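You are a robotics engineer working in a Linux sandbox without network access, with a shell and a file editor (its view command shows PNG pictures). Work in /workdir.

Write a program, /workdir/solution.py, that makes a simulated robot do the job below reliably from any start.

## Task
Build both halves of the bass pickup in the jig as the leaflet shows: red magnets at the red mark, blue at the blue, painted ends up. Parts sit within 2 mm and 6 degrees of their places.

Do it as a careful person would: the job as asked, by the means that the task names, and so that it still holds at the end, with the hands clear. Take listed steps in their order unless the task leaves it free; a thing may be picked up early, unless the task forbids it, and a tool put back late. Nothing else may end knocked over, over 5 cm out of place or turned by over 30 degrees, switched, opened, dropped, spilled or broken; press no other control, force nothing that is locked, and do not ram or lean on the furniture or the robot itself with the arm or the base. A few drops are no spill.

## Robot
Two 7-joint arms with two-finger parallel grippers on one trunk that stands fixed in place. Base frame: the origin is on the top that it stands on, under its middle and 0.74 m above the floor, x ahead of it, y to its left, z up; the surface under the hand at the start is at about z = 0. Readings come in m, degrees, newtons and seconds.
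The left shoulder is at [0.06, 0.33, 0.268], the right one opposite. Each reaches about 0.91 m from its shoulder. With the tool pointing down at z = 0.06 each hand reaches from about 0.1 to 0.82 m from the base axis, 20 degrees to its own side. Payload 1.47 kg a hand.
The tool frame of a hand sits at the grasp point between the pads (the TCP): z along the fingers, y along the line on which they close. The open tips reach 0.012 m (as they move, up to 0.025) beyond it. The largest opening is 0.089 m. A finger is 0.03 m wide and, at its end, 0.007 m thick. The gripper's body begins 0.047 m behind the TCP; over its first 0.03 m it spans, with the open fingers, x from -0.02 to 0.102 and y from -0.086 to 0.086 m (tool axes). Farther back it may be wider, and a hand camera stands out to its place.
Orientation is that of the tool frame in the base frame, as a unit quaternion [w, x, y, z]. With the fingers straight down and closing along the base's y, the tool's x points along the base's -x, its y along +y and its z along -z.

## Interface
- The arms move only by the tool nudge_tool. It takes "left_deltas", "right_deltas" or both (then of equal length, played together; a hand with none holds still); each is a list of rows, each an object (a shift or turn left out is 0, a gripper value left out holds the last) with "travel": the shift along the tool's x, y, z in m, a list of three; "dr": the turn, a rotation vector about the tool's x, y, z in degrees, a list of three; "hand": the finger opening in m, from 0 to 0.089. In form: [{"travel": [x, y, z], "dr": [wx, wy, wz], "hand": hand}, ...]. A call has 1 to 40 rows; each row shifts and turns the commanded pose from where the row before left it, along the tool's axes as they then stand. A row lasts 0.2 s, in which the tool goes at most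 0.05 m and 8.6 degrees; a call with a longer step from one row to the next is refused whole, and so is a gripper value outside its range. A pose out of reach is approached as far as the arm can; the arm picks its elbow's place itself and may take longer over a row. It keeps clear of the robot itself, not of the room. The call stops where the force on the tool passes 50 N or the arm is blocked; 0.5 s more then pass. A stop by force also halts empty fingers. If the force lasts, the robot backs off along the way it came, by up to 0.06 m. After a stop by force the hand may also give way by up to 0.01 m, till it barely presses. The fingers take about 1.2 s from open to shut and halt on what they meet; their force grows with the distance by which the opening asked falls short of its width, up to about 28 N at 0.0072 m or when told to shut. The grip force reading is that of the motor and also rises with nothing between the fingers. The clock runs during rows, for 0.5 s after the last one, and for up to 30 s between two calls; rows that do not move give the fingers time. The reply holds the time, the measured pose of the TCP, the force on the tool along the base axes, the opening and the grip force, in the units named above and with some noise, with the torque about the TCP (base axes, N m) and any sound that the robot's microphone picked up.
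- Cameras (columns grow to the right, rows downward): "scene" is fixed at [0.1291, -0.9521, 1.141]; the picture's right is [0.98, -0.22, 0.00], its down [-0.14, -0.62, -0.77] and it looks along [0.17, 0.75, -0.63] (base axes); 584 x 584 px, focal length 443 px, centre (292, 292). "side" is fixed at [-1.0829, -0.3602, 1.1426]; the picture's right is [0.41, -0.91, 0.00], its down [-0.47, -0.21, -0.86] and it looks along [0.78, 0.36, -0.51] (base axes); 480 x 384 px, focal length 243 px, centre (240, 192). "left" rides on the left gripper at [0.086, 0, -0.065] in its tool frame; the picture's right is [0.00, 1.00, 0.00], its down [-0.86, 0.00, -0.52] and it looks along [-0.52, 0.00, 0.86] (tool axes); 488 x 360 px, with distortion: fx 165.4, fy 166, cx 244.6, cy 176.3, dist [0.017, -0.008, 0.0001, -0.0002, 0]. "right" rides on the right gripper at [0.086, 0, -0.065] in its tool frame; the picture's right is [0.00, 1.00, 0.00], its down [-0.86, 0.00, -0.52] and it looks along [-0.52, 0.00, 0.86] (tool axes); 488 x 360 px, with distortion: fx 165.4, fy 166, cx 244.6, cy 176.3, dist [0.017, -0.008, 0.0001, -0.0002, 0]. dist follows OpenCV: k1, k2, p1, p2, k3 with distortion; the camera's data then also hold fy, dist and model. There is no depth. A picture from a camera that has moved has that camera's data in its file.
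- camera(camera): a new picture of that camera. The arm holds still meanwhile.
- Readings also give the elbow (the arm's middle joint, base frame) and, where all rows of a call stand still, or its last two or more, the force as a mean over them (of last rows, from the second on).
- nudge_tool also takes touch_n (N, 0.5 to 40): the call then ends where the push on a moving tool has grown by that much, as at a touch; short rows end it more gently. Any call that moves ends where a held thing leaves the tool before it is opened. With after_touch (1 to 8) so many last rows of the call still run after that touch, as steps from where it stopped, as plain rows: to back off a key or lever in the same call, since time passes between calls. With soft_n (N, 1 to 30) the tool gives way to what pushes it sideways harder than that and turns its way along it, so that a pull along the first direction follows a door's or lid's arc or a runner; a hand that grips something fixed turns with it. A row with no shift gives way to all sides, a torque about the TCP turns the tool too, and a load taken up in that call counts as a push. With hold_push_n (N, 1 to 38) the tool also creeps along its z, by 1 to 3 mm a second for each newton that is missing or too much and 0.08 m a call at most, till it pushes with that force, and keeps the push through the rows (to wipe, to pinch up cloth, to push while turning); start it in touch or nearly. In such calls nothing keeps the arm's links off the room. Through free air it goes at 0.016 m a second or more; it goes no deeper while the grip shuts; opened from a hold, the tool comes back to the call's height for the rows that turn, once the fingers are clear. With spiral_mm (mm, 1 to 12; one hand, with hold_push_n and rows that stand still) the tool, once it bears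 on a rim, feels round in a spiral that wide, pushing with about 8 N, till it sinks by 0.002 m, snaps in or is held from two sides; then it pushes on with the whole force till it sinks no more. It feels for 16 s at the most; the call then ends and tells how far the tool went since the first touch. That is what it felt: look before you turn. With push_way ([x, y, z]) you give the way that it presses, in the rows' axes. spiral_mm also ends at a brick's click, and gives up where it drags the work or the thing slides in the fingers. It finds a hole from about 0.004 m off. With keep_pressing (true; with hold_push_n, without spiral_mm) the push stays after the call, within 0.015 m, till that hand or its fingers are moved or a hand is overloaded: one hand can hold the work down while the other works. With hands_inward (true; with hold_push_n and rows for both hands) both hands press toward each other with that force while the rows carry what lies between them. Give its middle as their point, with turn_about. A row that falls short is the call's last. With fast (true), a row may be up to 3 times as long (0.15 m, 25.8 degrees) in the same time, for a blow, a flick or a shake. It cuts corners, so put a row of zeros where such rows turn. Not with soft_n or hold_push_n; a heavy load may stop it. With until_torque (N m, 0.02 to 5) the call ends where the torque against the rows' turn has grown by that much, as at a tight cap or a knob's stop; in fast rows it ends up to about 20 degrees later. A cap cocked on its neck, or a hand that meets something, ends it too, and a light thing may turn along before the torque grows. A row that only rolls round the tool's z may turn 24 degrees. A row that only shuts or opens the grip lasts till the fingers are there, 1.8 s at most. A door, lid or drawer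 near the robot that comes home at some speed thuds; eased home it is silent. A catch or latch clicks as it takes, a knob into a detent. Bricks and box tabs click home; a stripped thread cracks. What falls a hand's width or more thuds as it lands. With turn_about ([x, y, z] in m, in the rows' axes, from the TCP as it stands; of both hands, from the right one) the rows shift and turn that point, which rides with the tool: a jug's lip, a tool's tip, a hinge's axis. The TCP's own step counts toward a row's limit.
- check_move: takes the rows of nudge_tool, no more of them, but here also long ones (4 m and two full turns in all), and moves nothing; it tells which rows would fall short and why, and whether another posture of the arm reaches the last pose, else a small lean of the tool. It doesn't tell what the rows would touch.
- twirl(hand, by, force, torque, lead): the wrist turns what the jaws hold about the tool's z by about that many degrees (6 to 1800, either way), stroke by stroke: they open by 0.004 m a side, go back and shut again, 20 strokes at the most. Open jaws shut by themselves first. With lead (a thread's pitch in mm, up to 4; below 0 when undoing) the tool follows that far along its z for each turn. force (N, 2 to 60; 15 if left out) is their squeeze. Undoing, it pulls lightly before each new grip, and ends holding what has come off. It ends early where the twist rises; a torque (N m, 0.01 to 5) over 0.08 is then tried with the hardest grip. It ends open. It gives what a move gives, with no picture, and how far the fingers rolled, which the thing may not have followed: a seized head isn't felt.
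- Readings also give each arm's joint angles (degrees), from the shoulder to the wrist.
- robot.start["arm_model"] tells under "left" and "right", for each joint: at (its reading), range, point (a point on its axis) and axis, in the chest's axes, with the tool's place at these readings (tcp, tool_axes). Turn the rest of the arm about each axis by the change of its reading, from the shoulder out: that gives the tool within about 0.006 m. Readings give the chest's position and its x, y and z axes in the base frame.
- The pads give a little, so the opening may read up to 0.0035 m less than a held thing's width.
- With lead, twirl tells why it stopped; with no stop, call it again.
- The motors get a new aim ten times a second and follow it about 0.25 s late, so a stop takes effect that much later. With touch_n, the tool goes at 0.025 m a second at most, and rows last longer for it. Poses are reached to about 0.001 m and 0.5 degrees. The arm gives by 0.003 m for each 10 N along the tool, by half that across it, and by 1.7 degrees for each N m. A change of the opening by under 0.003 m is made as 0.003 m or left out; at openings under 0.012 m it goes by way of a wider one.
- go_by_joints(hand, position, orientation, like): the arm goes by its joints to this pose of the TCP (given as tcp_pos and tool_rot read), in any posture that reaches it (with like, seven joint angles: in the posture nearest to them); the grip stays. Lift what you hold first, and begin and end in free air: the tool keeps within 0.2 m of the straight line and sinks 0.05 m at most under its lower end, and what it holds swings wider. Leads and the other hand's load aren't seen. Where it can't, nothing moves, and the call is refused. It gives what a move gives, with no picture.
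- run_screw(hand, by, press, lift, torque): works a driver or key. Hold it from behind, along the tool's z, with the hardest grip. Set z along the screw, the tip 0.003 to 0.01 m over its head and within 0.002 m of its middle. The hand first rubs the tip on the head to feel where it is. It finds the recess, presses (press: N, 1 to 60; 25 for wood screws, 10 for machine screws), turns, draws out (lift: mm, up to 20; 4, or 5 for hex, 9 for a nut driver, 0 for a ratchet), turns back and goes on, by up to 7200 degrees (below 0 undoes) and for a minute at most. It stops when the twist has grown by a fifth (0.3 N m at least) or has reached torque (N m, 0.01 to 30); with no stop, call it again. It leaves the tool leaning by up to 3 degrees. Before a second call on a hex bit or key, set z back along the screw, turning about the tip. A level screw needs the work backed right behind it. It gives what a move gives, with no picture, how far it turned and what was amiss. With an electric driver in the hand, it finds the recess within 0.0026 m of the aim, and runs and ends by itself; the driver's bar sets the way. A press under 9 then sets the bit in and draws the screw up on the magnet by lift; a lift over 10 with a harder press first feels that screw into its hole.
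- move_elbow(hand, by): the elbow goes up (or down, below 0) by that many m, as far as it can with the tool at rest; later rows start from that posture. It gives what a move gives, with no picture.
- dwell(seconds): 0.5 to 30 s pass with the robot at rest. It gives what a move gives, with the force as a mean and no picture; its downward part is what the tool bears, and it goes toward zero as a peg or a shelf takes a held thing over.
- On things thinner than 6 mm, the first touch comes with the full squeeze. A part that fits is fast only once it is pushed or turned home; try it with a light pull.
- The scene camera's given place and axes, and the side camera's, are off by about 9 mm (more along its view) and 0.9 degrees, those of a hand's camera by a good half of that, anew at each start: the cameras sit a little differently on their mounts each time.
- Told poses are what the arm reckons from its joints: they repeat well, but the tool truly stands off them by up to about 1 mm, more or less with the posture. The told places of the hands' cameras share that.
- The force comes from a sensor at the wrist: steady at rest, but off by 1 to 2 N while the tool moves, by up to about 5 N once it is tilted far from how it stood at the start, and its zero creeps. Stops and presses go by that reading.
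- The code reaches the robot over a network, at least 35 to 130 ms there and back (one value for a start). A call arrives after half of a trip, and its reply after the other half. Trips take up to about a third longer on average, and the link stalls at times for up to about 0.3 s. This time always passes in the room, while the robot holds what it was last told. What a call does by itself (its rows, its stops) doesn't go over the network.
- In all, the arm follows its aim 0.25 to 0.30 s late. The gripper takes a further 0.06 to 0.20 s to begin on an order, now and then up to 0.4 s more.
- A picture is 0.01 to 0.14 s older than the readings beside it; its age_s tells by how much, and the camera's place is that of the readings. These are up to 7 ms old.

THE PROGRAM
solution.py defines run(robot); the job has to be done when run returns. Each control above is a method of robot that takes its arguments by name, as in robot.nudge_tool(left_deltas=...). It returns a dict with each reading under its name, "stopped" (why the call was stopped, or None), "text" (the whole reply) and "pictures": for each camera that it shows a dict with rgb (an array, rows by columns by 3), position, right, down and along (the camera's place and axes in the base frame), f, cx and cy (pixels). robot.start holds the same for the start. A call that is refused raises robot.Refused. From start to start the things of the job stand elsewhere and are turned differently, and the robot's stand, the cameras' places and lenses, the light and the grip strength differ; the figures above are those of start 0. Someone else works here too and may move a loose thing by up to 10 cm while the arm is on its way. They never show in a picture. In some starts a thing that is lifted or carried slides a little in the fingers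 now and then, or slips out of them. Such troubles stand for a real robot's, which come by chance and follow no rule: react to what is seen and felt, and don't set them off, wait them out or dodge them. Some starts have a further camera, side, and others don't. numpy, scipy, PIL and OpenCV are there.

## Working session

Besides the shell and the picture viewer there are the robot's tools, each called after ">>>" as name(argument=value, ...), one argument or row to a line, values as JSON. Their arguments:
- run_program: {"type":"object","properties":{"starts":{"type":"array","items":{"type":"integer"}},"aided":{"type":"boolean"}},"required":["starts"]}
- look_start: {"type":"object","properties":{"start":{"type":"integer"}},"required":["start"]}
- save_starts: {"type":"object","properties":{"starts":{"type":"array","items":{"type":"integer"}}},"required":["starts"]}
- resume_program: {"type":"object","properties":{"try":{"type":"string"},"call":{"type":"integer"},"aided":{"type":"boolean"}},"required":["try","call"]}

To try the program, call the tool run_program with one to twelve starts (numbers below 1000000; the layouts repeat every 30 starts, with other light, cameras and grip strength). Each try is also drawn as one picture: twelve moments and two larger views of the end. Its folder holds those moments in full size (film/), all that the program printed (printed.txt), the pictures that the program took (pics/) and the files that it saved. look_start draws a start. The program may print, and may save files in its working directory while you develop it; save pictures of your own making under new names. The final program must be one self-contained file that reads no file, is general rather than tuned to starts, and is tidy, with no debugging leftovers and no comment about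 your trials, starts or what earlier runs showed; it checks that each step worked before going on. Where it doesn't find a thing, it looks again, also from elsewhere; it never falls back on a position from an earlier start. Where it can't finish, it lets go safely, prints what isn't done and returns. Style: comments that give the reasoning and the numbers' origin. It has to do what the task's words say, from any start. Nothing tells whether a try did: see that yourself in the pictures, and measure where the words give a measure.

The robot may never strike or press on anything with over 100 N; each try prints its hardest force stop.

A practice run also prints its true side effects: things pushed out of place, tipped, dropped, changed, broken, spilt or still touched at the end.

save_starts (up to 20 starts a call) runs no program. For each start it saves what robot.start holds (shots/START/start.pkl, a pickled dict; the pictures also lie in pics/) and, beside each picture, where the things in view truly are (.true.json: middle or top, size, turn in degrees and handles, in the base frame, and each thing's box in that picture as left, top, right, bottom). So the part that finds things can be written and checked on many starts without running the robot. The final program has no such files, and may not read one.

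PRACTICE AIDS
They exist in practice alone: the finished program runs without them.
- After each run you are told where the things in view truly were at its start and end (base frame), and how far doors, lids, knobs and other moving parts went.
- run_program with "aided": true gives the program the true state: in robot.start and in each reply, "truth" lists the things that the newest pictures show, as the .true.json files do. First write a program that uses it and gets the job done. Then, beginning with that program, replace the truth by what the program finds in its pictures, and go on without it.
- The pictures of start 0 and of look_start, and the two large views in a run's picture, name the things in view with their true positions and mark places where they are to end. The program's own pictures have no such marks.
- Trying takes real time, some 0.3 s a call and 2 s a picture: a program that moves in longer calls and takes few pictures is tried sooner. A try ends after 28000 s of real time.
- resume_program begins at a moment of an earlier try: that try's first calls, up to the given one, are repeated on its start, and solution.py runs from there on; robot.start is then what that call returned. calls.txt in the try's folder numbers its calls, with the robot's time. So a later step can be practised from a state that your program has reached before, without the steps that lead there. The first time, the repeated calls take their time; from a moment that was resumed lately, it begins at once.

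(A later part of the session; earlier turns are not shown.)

```bash
cd /workdir; cat runs/024_start12/printed.txt; cat ex11.py; wc -l src/*.py
```

```text
[[-175.0, 175.0], [-116.0, 118.0], [-175.0, 175.0], [-3.0, 181.0], [-175.0, 175.0], [-95.0, 178.0], [-175.0, 175.0]]
[ 0.2  -0.62  0.25] roll 94 [-55.0, -30.0, -8.0, 141.0, -4.0, 69.0, -90.0] dt 3.0 real 3.7 [-0.1  0.3  0.4] [ 0.1 -0.1  0.2] None
clock: 3.0
left_tcp_pos: [0.4592, 0.0555, 0.2225]
left_tool_rot: [0.0, 0.001, 1.0, 0.0]
left_contact_force: [0.0, 0.0, 0.0]
left_wrist_torque: [0.01, 0.0, 0.0]
left_gripper_width: 0.0887
left_finger_force: 0.0
left_joint angles: [27.4, 3.2, 7.2, 114.2, -0.5, 62.7, -145.2]
left_elbow: [0.118, 0.2931,
[0.33 0.   0.2 ] roll -129 [57.0, -6.0, -6.0, 129.0, -1.0, 58.0, -128.0] dt 4.4 real 1.7 [ 0.1  0.  -0.2] [-0.1 -0.3 -0.1] None
[0.3  0.   0.09] roll -36 [54.0, 2.0, -0.0, 140.0, -0.0, 38.0, -36.0] dt 2.6 real 3.0 [0.2 0.  0.4] [-0.  -0.2  0.2] None
[0.28 0.15 0.09] roll -51 [-5.0, -32.0, 50.0, 163.0, 35.0, 45.0, -76.0] dt 2.1 real 2.5 [0.2 0.3 0.2] [0.2 0.1 0.2] None
REFUSED [0.28 0.3  0.09] -2 it found no way there; nothing moved
[0.28 0.3  0.09] roll -142 [40.0, -49.0, -42.0, 174.0, -39.0, 54.0, -115.0] dt 2.7 real 3.2 [ 0.1 -0.2  0.1] [ 0.1 -0.1  0.2] None
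REFUSED [0.28 0.3  0.09] 158 it found no way there; nothing moved
[0.28 0.15 0.09] roll -173 [81.0, -30.0, -46.0, 163.0, -32.0, 44.0, -149.0] dt 1.6 real 1.8 [-0.2 -0.3 -0.2] [-0.2  0.2 -0.1] None
[0.28 0.   0.09] roll 56 [61.0, -0.0, -5.0, 143.0, 0.0, 38.0, 56.0] dt 4.8 real 6.7 [ 0.   0.7 -0.2] [ 0.  0. -0.] None
[ 0.28 -0.15  0.09] roll -25 [50.0, 22.0, 16.0, 113.0, -9.0, 46.0, -19.0] dt 2.3 real 2.4 [0.6 0.  0.5] [ 0.1 -0.2  0.3] None
[ 0.28 -0.28  0.09] roll -20 [69.0, 43.0, 2.0, 78.0, -1.0, 59.0, -19.0] dt 1.5 real 2.6 [ 0.3  0.5 -0.2] [-0.2  0.  -0. ] None
   far yaw 90 x 0.30 (y=-.2-.01*(row-1)) left hand would fall short: row 17, 18, 19, 20, 21, 22, 23, 24, 25 (row 17: the arm is stretched; short by 0.006 m and 0.0 degrees; no clear posture reaches the last pose from here)
   far yaw 90 x 0.20 (y=-.2-.01*(row-1)) left hand would fall short: row 4, 5, 6, 7, 8, 9, 10, 11, 12, 13, 14, 15, 16, 17, 18, 19, 20, 21, 22, 23, 24, 25 (row 4: the arm would meet the other arm; short by 0.008 m and 0.0 degrees; no clear posture reaches the last pose from here)
REFUSED [ 0.16 -0.2   0.09] -11 it found no way there; nothing moved
   far yaw 180 x 0.30 (y=-.2-.01*(row-1)) left hand would fall short: row 17, 18, 19, 20, 21, 22, 23, 24, 25 (row 17: the arm is stretched; short by 0.006 m and 0.0 degrees; no clear posture reaches the last pose from here)
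   far yaw 180 x 0.20 (y=-.2-.01*(row-1)) left hand would fall short: row 4, 5, 6, 7, 8, 9, 10, 11, 12, 13, 14, 15, 16, 17, 18, 19, 20, 21, 22, 23, 24, 25 (row 4: the arm would meet the other arm; short by 0.008 m and 0.0 degrees; no clear posture reaches the last pose from here)
REFUSED [ 0.16 -0.2   0.09] 79 it found no way there; nothing moved
   far yaw 0 x 0.30 (y=-.2-.01*(row-1)) left hand would fall short: row 17, 18, 19, 20, 21, 22, 23, 24, 25 (row 17: the arm is stretched; short by 0.006 m and 0.0 degrees; no clear posture reaches the last pose from here)
   far yaw 0 x 0.20 (y=-.2-.01*(row-1)) left hand would fall short: row 4, 5, 6, 7, 8, 9, 10, 11, 12, 13, 14, 15, 16, 17, 18, 19, 20, 21, 22, 23, 24, 25 (row 4: the arm would meet the other arm; short by 0.008 m and 0.0 degrees; no clear posture reaches the last pose from here)
REFUSED [ 0.16 -0.2   0.09] -101 it found no way there; nothing moved
[0.3  0.33 0.09] roll -0 [-48.0, -53.0, 57.0, 169.0, 51.0, 60.0, -37.0] dt 3.1 real 3.5 [-0.2  0.2  0.6] [-0.2  0.  -0. ] None
   near yaw 180 lean 0 (x=.3-.01*(row-1)) left hand would fall short: row 6, 8, 9, 10, 11, 12, 13, 14, 15, 16, 17, 18, 19, 20 (row 6: the arm would meet the robot's body; short by 0.006 m and 0.0 degrees; no clear posture reaches the last pose from here)
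[0.3  0.33 0.09] roll -90 [47.0, -52.0, -56.0, 169.0, -50.0, 59.0, -54.0] dt 3.1 real 3.2 [ 0.7 -0.3  0.2] [0.1 0.1 0.2] None
   near yaw 90 lean 0 (x=.3-.01*(row-1)) left hand would fall short: row 7, 8, 9, 10, 11, 12, 13, 14, 15, 16, 17, 18, 19, 20 (row 7: the arm would meet the robot's body; short by 0.01 m and 0.0 degrees; no clear posture reaches the last pose from here)
[0.3  0.33 0.09] roll -0 [34.0, -69.0, -58.0, 180.0, -68.0, 56.0, 40.0] dt 2.7 real 3.5 [-0.4  0.1 -0. ] [-0.1 -0.1 -0.1] None
   near yaw 180 lean 15 (x=.3-.01*(row-1)) left hand would fall short: row 3, 4, 5, 6, 7, 8, 9, 10, 11, 12, 13, 14, 15, 16, 17, 18, 19, 20 (row 3: joint 4 at its end (1 is at the shoulder); short by 0.01 m and 0.0 degrees; no clear posture reaches the last pose from here)
REFUSED [0.3  0.33 0.09] 0 it found no way there; nothing moved
[0.3  0.33 0.09] roll -0 [0.0, -19.0, 0.0, 160.0, -0.0, 55.0, 0.0] dt 2.3 real 2.4 [0.4 0.8 0.4] [ 0.2 -0.2 -0.1] None
   near yaw 180 lean -15 (x=.3-.01*(row-1)) left hand would fall short: row 14, 15, 16, 17, 18, 19, 20 (row 14: the arm would meet the robot's body; short by 0.004 m and 0.0 degrees; no clear posture reaches the last pose from here)
import time,re
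def run(robot):
    L,R=Arm(robot,'left'),Arm(robot,'right')
    print(L.linkage.limits.tolist())
    def jump(a,pose,show=True):
        like=[-a.outward*a.bearing(pose),0,0,110,0,70,float(np.clip(a.outward*a.roll(pose),-172,172))]
        t=a.reply['clock']; t0=time.time()
        try: a.read(robot.go_by_joints(hand=a.side,position=pose.p.tolist(),like=[float(x) for x in like],orientation=np.roll(Rotation.from_matrix(pose.R).as_quat(),1).tolist()))
        except robot.Refused as e: print('REFUSED',pose.p,round(a.roll(pose)),str(e)[:200]); return False
        a.aim=pose; m=pose.inv()@a.pose
        if show: print(pose.p,'roll %.0f'%a.roll(pose),a.joints.round().tolist(),'dt %.1f real %.1f'%(a.reply['clock']-t,time.time()-t0),(m.p*1000).round(1),np.degrees(turn_vector(m.R)).round(1),a.reply['stopped'])
        return True
    def probe(a,tag,poses):
        rows=rows_through(a.aim,poses,0.3,60); rows=[r for r in rows if r]
        t=robot.check_move(**{a.side+'_deltas':rows})['text']
        print('  ',tag,t[:330].replace('\n',' '))
    jump(R,Pose([.2,-.62,.25],pointing_down(-150)))
    print(R.reply['text'][:300])
    for x,y,z,yaw in ((.33,0,.2,0),(.3,0,.09,90),(.28,.15,.09,90),(.28,.3,.09,170),(.28,.3,.09,30),(.28,.3,.09,-30),(.28,.15,.09,-32),(.28,0,.09,180),(.28,-.15,.09,90),(.28,-.28,.09,90)):
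        jump(L,Pose([x,y,z],pointing_down(yaw)))
    for yaw in (90,180,0):
        for x in (.3,.2,.16):
            P=Pose([x,-.2,.09],pointing_down(yaw))
            if jump(L,P,False): probe(L,'far yaw %d x %.2f (y=-.2-.01*(row-1))'%(yaw,x),[Pose([x,-.2-.01*k,.03],P.R) for k in range(25)])
    jump(L,Pose([.3,-.05,.09],pointing_down(90)),False); jump(L,Pose([.3,.15,.09],pointing_down(120)),False)
    for yaw,lean in ((180,0),(90,0),(180,15),(180,25),(180,-15)):
        P=Pose([.3,.33,.09],pointing_down(yaw)@about_y(lean))
        if jump(L,P): probe(L,'near yaw %d lean %d (x=.3-.01*(row-1))'%(yaw,lean),[Pose([.3-.01*k,.33,.03],P.R) for k in range(20)])
   99 src/a_head.py
  250 src/b_arm.py
  278 src/c_view.py
  310 src/d_find.py
   14 src/dev.py
   48 src/dev2.py
   82 src/dev3.py
  240 src/e_plan.py
  430 src/f_job.py
 1751 total
```

```bash
cd /workdir; cat src/a_head.py src/b_arm.py
```

```text
import copy
import itertools

import cv2
import numpy as np
from scipy import ndimage
from scipy.optimize import least_squares
from scipy.spatial.transform import Rotation

MM = 0.001
UP = np.array([0.0, 0.0, 1.0])


class Setback(Exception):
    """A step did not work; whoever catches this looks again and tries anew."""


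# --------------------------------------------------------------------------- geometry

def turn(vector):
    """Rotation matrix of a rotation vector (radians)."""
    return cv2.Rodrigues(np.asarray(vector, float))[0]


def turn_vector(matrix):
    return Rotation.from_matrix(matrix).as_rotvec()


def about_z(degrees):
    return turn([0, 0, np.radians(degrees)])


def about_y(degrees):
    return turn([0, np.radians(degrees), 0])


def pointing_down(yaw):
    """Tool axes with the fingers down. At yaw 0 the hand's camera is on the robot's side."""
    return about_z(yaw) @ np.diag([-1.0, 1.0, -1.0])


def heading(vector):
    return np.degrees(np.arctan2(vector[1], vector[0]))


def wrap(degrees, period=360):
    return (degrees + period / 2) % period - period / 2


def unit(vector):
    return np.asarray(vector, float) / max(np.linalg.norm(vector), 1e-12)


class Pose:
    """A frame: `p` is its origin, the columns of `R` are its axes."""

    def __init__(self, p, R=np.eye(3)):
        self.p, self.R = np.array(p, float), np.array(R, float)

    def __call__(self, points):
        return np.asarray(points) @ self.R.T + self.p

    def __matmul__(self, other):
        return Pose(self(other.p), self.R @ other.R)

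    def inv(self):
        return Pose(-self.R.T @ self.p, self.R.T)

    def shifted(self, by):
        return Pose(self.p + by, self.R)

    def raised(self, by):
        return self.shifted(UP * by)

    def backed(self, by):
        """Drawn back along its own z, as a hand draws back from what it points at."""
        return self.shifted(-self.R[:, 2] * by)

    def spun(self, degrees):
        return Pose(self.p, self.R @ about_z(degrees))

    def levelled(self):
        return Pose(self.p, about_z(self.yaw))

    def at_height(self, z):
        return self.raised(z - self.p[2])

    def varied(self, change):
        """Shifted by change[:3] and turned by change[3:], along and about its own axes."""
        return self @ Pose(change[:3], turn(change[3:]))

    @property
    def yaw(self):
        return heading(self.R[:, 0])

    @property
    def tilt(self):
        return np.degrees(np.arccos(np.clip(abs(self.R[2, 2]), 0, 1)))


# --------------------------------------------------------------------------- the arms

OPEN = 0.089
TRAVEL_Z = 0.09     # a held magnet hangs 36 mm below the TCP and the work stands 40 mm high
WRIST = 0.25        # from the TCP back to the wrist
NEAREST = 0.24      # closer to its own column than this, an arm folds up to its elbow's limit


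def tip_reach(opening):
    """How far the finger tips stand beyond the TCP. The fingers swing on 55 mm links, which
    stand straight at an opening of 17 mm: 12 mm when wide open, 25 mm at the most."""
    return 0.0253 - 0.055 + np.sqrt(0.055 ** 2 - ((opening - 0.017) / 2) ** 2)


class Linkage:
    """Kinematics from the robot's own arm model; used to choose postures and ways round."""

    def __init__(self, model, chest):
        self.at, self.limits = np.array(model["at"]), np.array(model["range"])
        self.points = chest(model["point"])
        self.axes = np.array([unit(a) for a in model["axis"]]) @ chest.R.T
        self.tool = chest @ Pose(model["tcp"], np.transpose(model["tool_axes"]))

    def forward(self, joints):
        """The tool's pose, the Jacobian and the joints' places."""
        link, points, axes = Pose([0, 0, 0]), [], []
        for point, axis, angle in zip(self.points, self.axes, np.radians(joints - self.at)):
            points.append(link(point))
            axes.append(link.R @ axis)
            R = turn(axis * angle)
            link = link @ Pose(point - R @ point, R)
        tool, points, axes = link @ self.tool, np.array(points), np.array(axes)
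        return tool, np.vstack([np.cross(axes, tool.p - points).T, axes.T]), points

    def solve(self, pose, joints):
        """Joint angles near `joints` that reach the pose, or None."""
        limits = self.limits
        weight = np.array([1, 1, 1, 0.2, 0.2, 0.2])     # a radian counts as the hand's length
        for _ in range(60):
            tool, jacobian, _ = self.forward(joints)
            error = np.r_[pose.p - tool.p, turn_vector(pose.R @ tool.R.T)] * weight
            if np.linalg.norm(error) < 0.5 * MM:
                return joints
            jacobian = jacobian * weight[:, None]
            for _ in range(2):      # the second pass leaves out joints that are at a limit
                step = np.degrees(jacobian.T @ np.linalg.solve(
                    jacobian @ jacobian.T + 1e-4 * np.eye(6), error))
                jacobian = jacobian * ~(((joints <= limits[:, 0]) & (step < 0))
                                        | ((joints >= limits[:, 1]) & (step > 0)))
            joints = np.clip(joints + step * min(1, 20 / max(abs(step).max(), 1e-9)), *limits.T)
        return None

    def slack(self, joints):
        """Degrees to the nearest joint limit."""
        return np.minimum(joints - self.limits[:, 0], self.limits[:, 1] - joints).min()

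    def postures(self, poses, now):
        """Elbow-up postures at the first pose from which the others follow, best first."""
        rng, found = np.random.default_rng(0), []
        for seed in [now, *rng.uniform(*self.limits.T, (60, 7))]:
            chain = [self.solve(poses[0], seed)]
            for pose in poses[1:]:
                if chain[-1] is not None:
                    chain.append(self.solve(pose, chain[-1]))
            if chain[-1] is not None and min(self.forward(q)[2][3, 2] for q in chain) > 0.36:
                slack = min(self.slack(q) for q in chain)
                found.append((min(slack, 25) - 0.04 * abs(chain[0] - now).sum(), chain[0]))
        distinct = []
        for _, joints in sorted(found, key=lambda entry: -entry[0]):
            if all(abs(joints - other).max() > 30 for other in distinct):
                distinct.append(joints)
        return distinct


def rows_through(start, poses, step, degrees):
    """Rows for nudge_tool that lead through the poses, none longer than step and degrees.
    The robot plays rows to 0.1 mm only, so each row makes up for the rounding of the last."""
    rows, before, reached = [], np.zeros(3), start
    for pose in poses:
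        shift, spin = pose.p - start.p, turn_vector(start.R.T @ pose.R)
        if np.linalg.norm(before) > MM and unit(shift) @ unit(before) < 0.5:
            rows.append({})     # the arm lags by a row and would cut the corner
        count = int(np.ceil(max(np.linalg.norm(shift) / step,
                                np.degrees(np.linalg.norm(spin)) / degrees, 1e-9)))
        for t in np.arange(1, count + 1) / count:
            gap = reached.inv() @ Pose(start.p + shift * t, start.R @ turn(spin * t))
            travel, dr = gap.p.round(4), np.degrees(turn_vector(gap.R)).round(1)
            rows.append({"travel": travel.tolist(), "dr": dr.tolist()})
            reached = reached.varied(np.r_[travel, np.radians(dr)])
        start, before = pose, shift
    return rows


class Arm:
    def __init__(self, robot, side):
        start = robot.start
        self.robot, self.side = robot, side
        chest = Pose(start["chest position"], np.transpose(start["chest axes"]))
        self.linkage = Linkage(start["arm_model"][side], chest)
        self.column = self.linkage.points[0, :2]
        self.outward = np.sign(self.column[1])
        self.read(start)
        self.aim = self.pose        # rows count from the commanded pose, not the measured one
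        self.eye = self.pose.inv()(start["pictures"][side]["position"])
        self.mount = np.zeros(6)    # how the camera sits off its told place, in its own axes
        self.calibrated = False

    def read(self, reply):
        def get(name):
            return np.array(reply[f"{self.side}_{name}"], float)
        self.pose = Pose(get("tcp_pos"), Rotation.from_quat(np.roll(get("tool_rot"), -1)).as_matrix())
        self.force, self.joints = get("contact_force"), get("joint angles")
        self.opening, self.elbow = float(get("gripper_width")), get("elbow")
        self.reply = reply

    def look(self):
        return View(self.robot.camera(camera=self.side)["pictures"][self.side], self)

    def send(self, rows, **options):
        """Play some rows. Returns why they were stopped early, if they were."""
        self.read(self.robot.nudge_tool(**{f"{self.side}_deltas": rows}, **options))
        stopped = self.reply["stopped"] or ""
        if "out of reach" in self.reply["text"] or "left the tool" in stopped or (stopped and not options):
            self.aim = self.pose
            raise Setback(f"the {self.side} arm was stopped: {stopped.split(';')[0] or 'out of reach'}")
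        return stopped

    def move(self, *poses, step=0.04, hand=None):
        """Straight lines through free air."""
        rows = rows_through(self.aim, poses, step, 8.4)
        if hand is not None:
            rows[0]["hand"] = float(hand)
        for first in range(0, len(rows), 40):
            self.send(rows[first:first + 40])
        # The tool ends a steady half millimetre off its aim, give or take as much at random.
        # Taking over a part of each miss cancels the one without chasing the other.
        miss = poses[-1].inv() @ self.pose
        share = 0.4 if np.linalg.norm(miss.p) < 2 * MM else 0.8
        self.aim = poses[-1].varied(np.r_[miss.p, turn_vector(miss.R)] * share)

    def settle(self, goal):
        """Come down onto a pose, and again from a little higher if that left the tool beside it."""
        self.move(goal, step=4 * MM)
        for _ in range(3):
            if np.linalg.norm((self.pose.p - goal.p)[:2]) > 0.35 * MM:
                self.move(goal.raised(2 * MM), goal)

    def feel(self, pose, newtons, step=2 * MM, slow=1.0):
        """Go straight toward a pose until something pushes back. A stop acts a row late, so
        the last stretch (`slow`), where a touch is due, goes in short steps."""
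        start = self.aim
        way = unit(pose.p - start.p)
        near = pose.shifted(-way * slow) if np.linalg.norm(pose.p - start.p) > slow else start
        rows = rows_through(start, [near], 5 * MM, 4) if near is not start else []
        touched = self.send(rows + rows_through(near, [pose], step, 4), touch_n=newtons)
        # After a touch the commanded pose stays on the line, as far along as the tool got.
        self.aim = Pose(start.p + way * ((self.pose.p - start.p) @ way), pose.R) if touched else pose
        return bool(touched)

    def grip(self, opening):
        self.send([{"hand": float(opening)}])

    def reaches(self, poses):
        rows = rows_through(self.aim, poses, 0.3, 60)
        return "every row is in reach" in self.robot.check_move(**{f"{self.side}_deltas": rows})["text"]

    def twist_to(self, goal):
        return abs(wrap(heading(goal.R[:, 1]) - heading(self.aim.R[:, 1])))

    def bearing(self, pose):
        """The direction in which the wrist stands from the arm's column."""
        return heading(pose.backed(WRIST).p[:2] - self.column)

    def roll(self, pose):
        """The last joint's angle at a pose, with the elbow up. It ends at 175 degrees either
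        way, where the camera faces the column; to go further the elbow has to swing aside."""
        return wrap(heading(pose.R[:, 1]) + 90 - self.bearing(pose))

    def way_to(self, goal, twist):
        """A way over the work to a pose, on which the hand turns by `twist` degrees."""
        start = self.aim
        if np.linalg.norm(goal.p[:2] - start.p[:2]) < 0.03 and abs(twist) < 20:
            return [goal]
        a, b = (pose.at_height(max(start.p[2], goal.p[2], TRAVEL_Z)) for pose in (start, goal))
        lean = turn_vector(a.R.T @ about_z(-twist) @ b.R)
        count = int(np.ceil(max(np.linalg.norm(b.p - a.p) / 0.078, abs(twist) / 33, 1)))
        way = [a] if a.p[2] > start.p[2] else []
        for t in np.arange(1, count + 1) / count:
            p = a.p + (b.p - a.p) * t
            if t < 1:
                if abs(twist) > 40 and abs(p[1]) < 0.45:
                    # The camera swings 0.1 m out, and the leaflet stands behind the work.
                    p[0] = min(p[0], 0.34)
                radial = p[:2] - self.column
                p[:2] = self.column + unit(radial) * max(np.linalg.norm(radial), NEAREST)
            way.append(Pose(p, about_z(twist * t) @ a.R @ turn(lean * t)))
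        return way + ([goal] if b.p[2] > goal.p[2] else [])

    def plain_way(self, goal, then=()):
        """A way to the goal from which the poses `then` are in reach too, or None.
        The hand turns the short way round, unless that runs the last joint into its end."""
        joint = self.outward * self.joints[6]
        roll = joint + wrap(self.roll(self.aim) - joint) - wrap(self.bearing(goal) - self.bearing(self.aim))
        spin = wrap(heading(goal.R[:, 1]) - heading(self.aim.R[:, 1]))
        for twist in sorted((spin, spin - np.copysign(360, spin)),
                            key=lambda twist: abs(twist) + 12 * max(abs(roll + twist) - 170, 0)):
            way = self.way_to(goal, twist)
            if self.reaches([*way, *then]):
                return way
        return None

    def raise_elbow(self):
        """Over many moves the elbow wanders sideways, which costs reach and comes near things."""
        if abs((self.elbow[:2] - self.column) @ about_z(self.bearing(self.pose))[:2, 1]) > 0.08:
            try:
                self.read(self.robot.move_elbow(hand=self.side, by=0.2))
            except self.robot.Refused:
                return
            self.aim = self.pose

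    def go(self, goal, then=(), hand=None):
        """Travel to a pose, changing the arm's posture on the way if that is needed."""
        self.raise_elbow()
        way = self.plain_way(goal, then) or self.repose(goal, then)
        self.move(*way, hand=hand)

    def repose(self, goal, then):
        """Change posture high up, at a safe distance from the column and from the leaflet."""
        radial = goal.p[:2] - self.column
        spot = self.column + unit(radial) * np.clip(np.linalg.norm(radial), 0.2, 0.55)
        high = Pose([min(spot[0], 0.27), spot[1], 0.22], goal.R)
        postures = self.linkage.postures([high, goal, *then], self.joints)
        if postures:
            self.move(self.aim.at_height(max(self.aim.p[2], 0.2)))
            if self.aim.p[0] > 0.3:
                self.move(self.aim.shifted([0.3 - self.aim.p[0], 0, 0]))
        for joints in postures[:3]:
            try:
                self.read(self.robot.go_by_joints(
                    hand=self.side, position=high.p.tolist(), like=joints.tolist(),
                    orientation=np.roll(Rotation.from_matrix(high.R).as_quat(), 1).tolist()))
            except self.robot.Refused:
                continue
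            self.aim = self.pose
            way = self.plain_way(goal, then)
            if way:
                return way
        raise Setback(f"the {self.side} arm cannot reach {goal.p.round(3)}")
```

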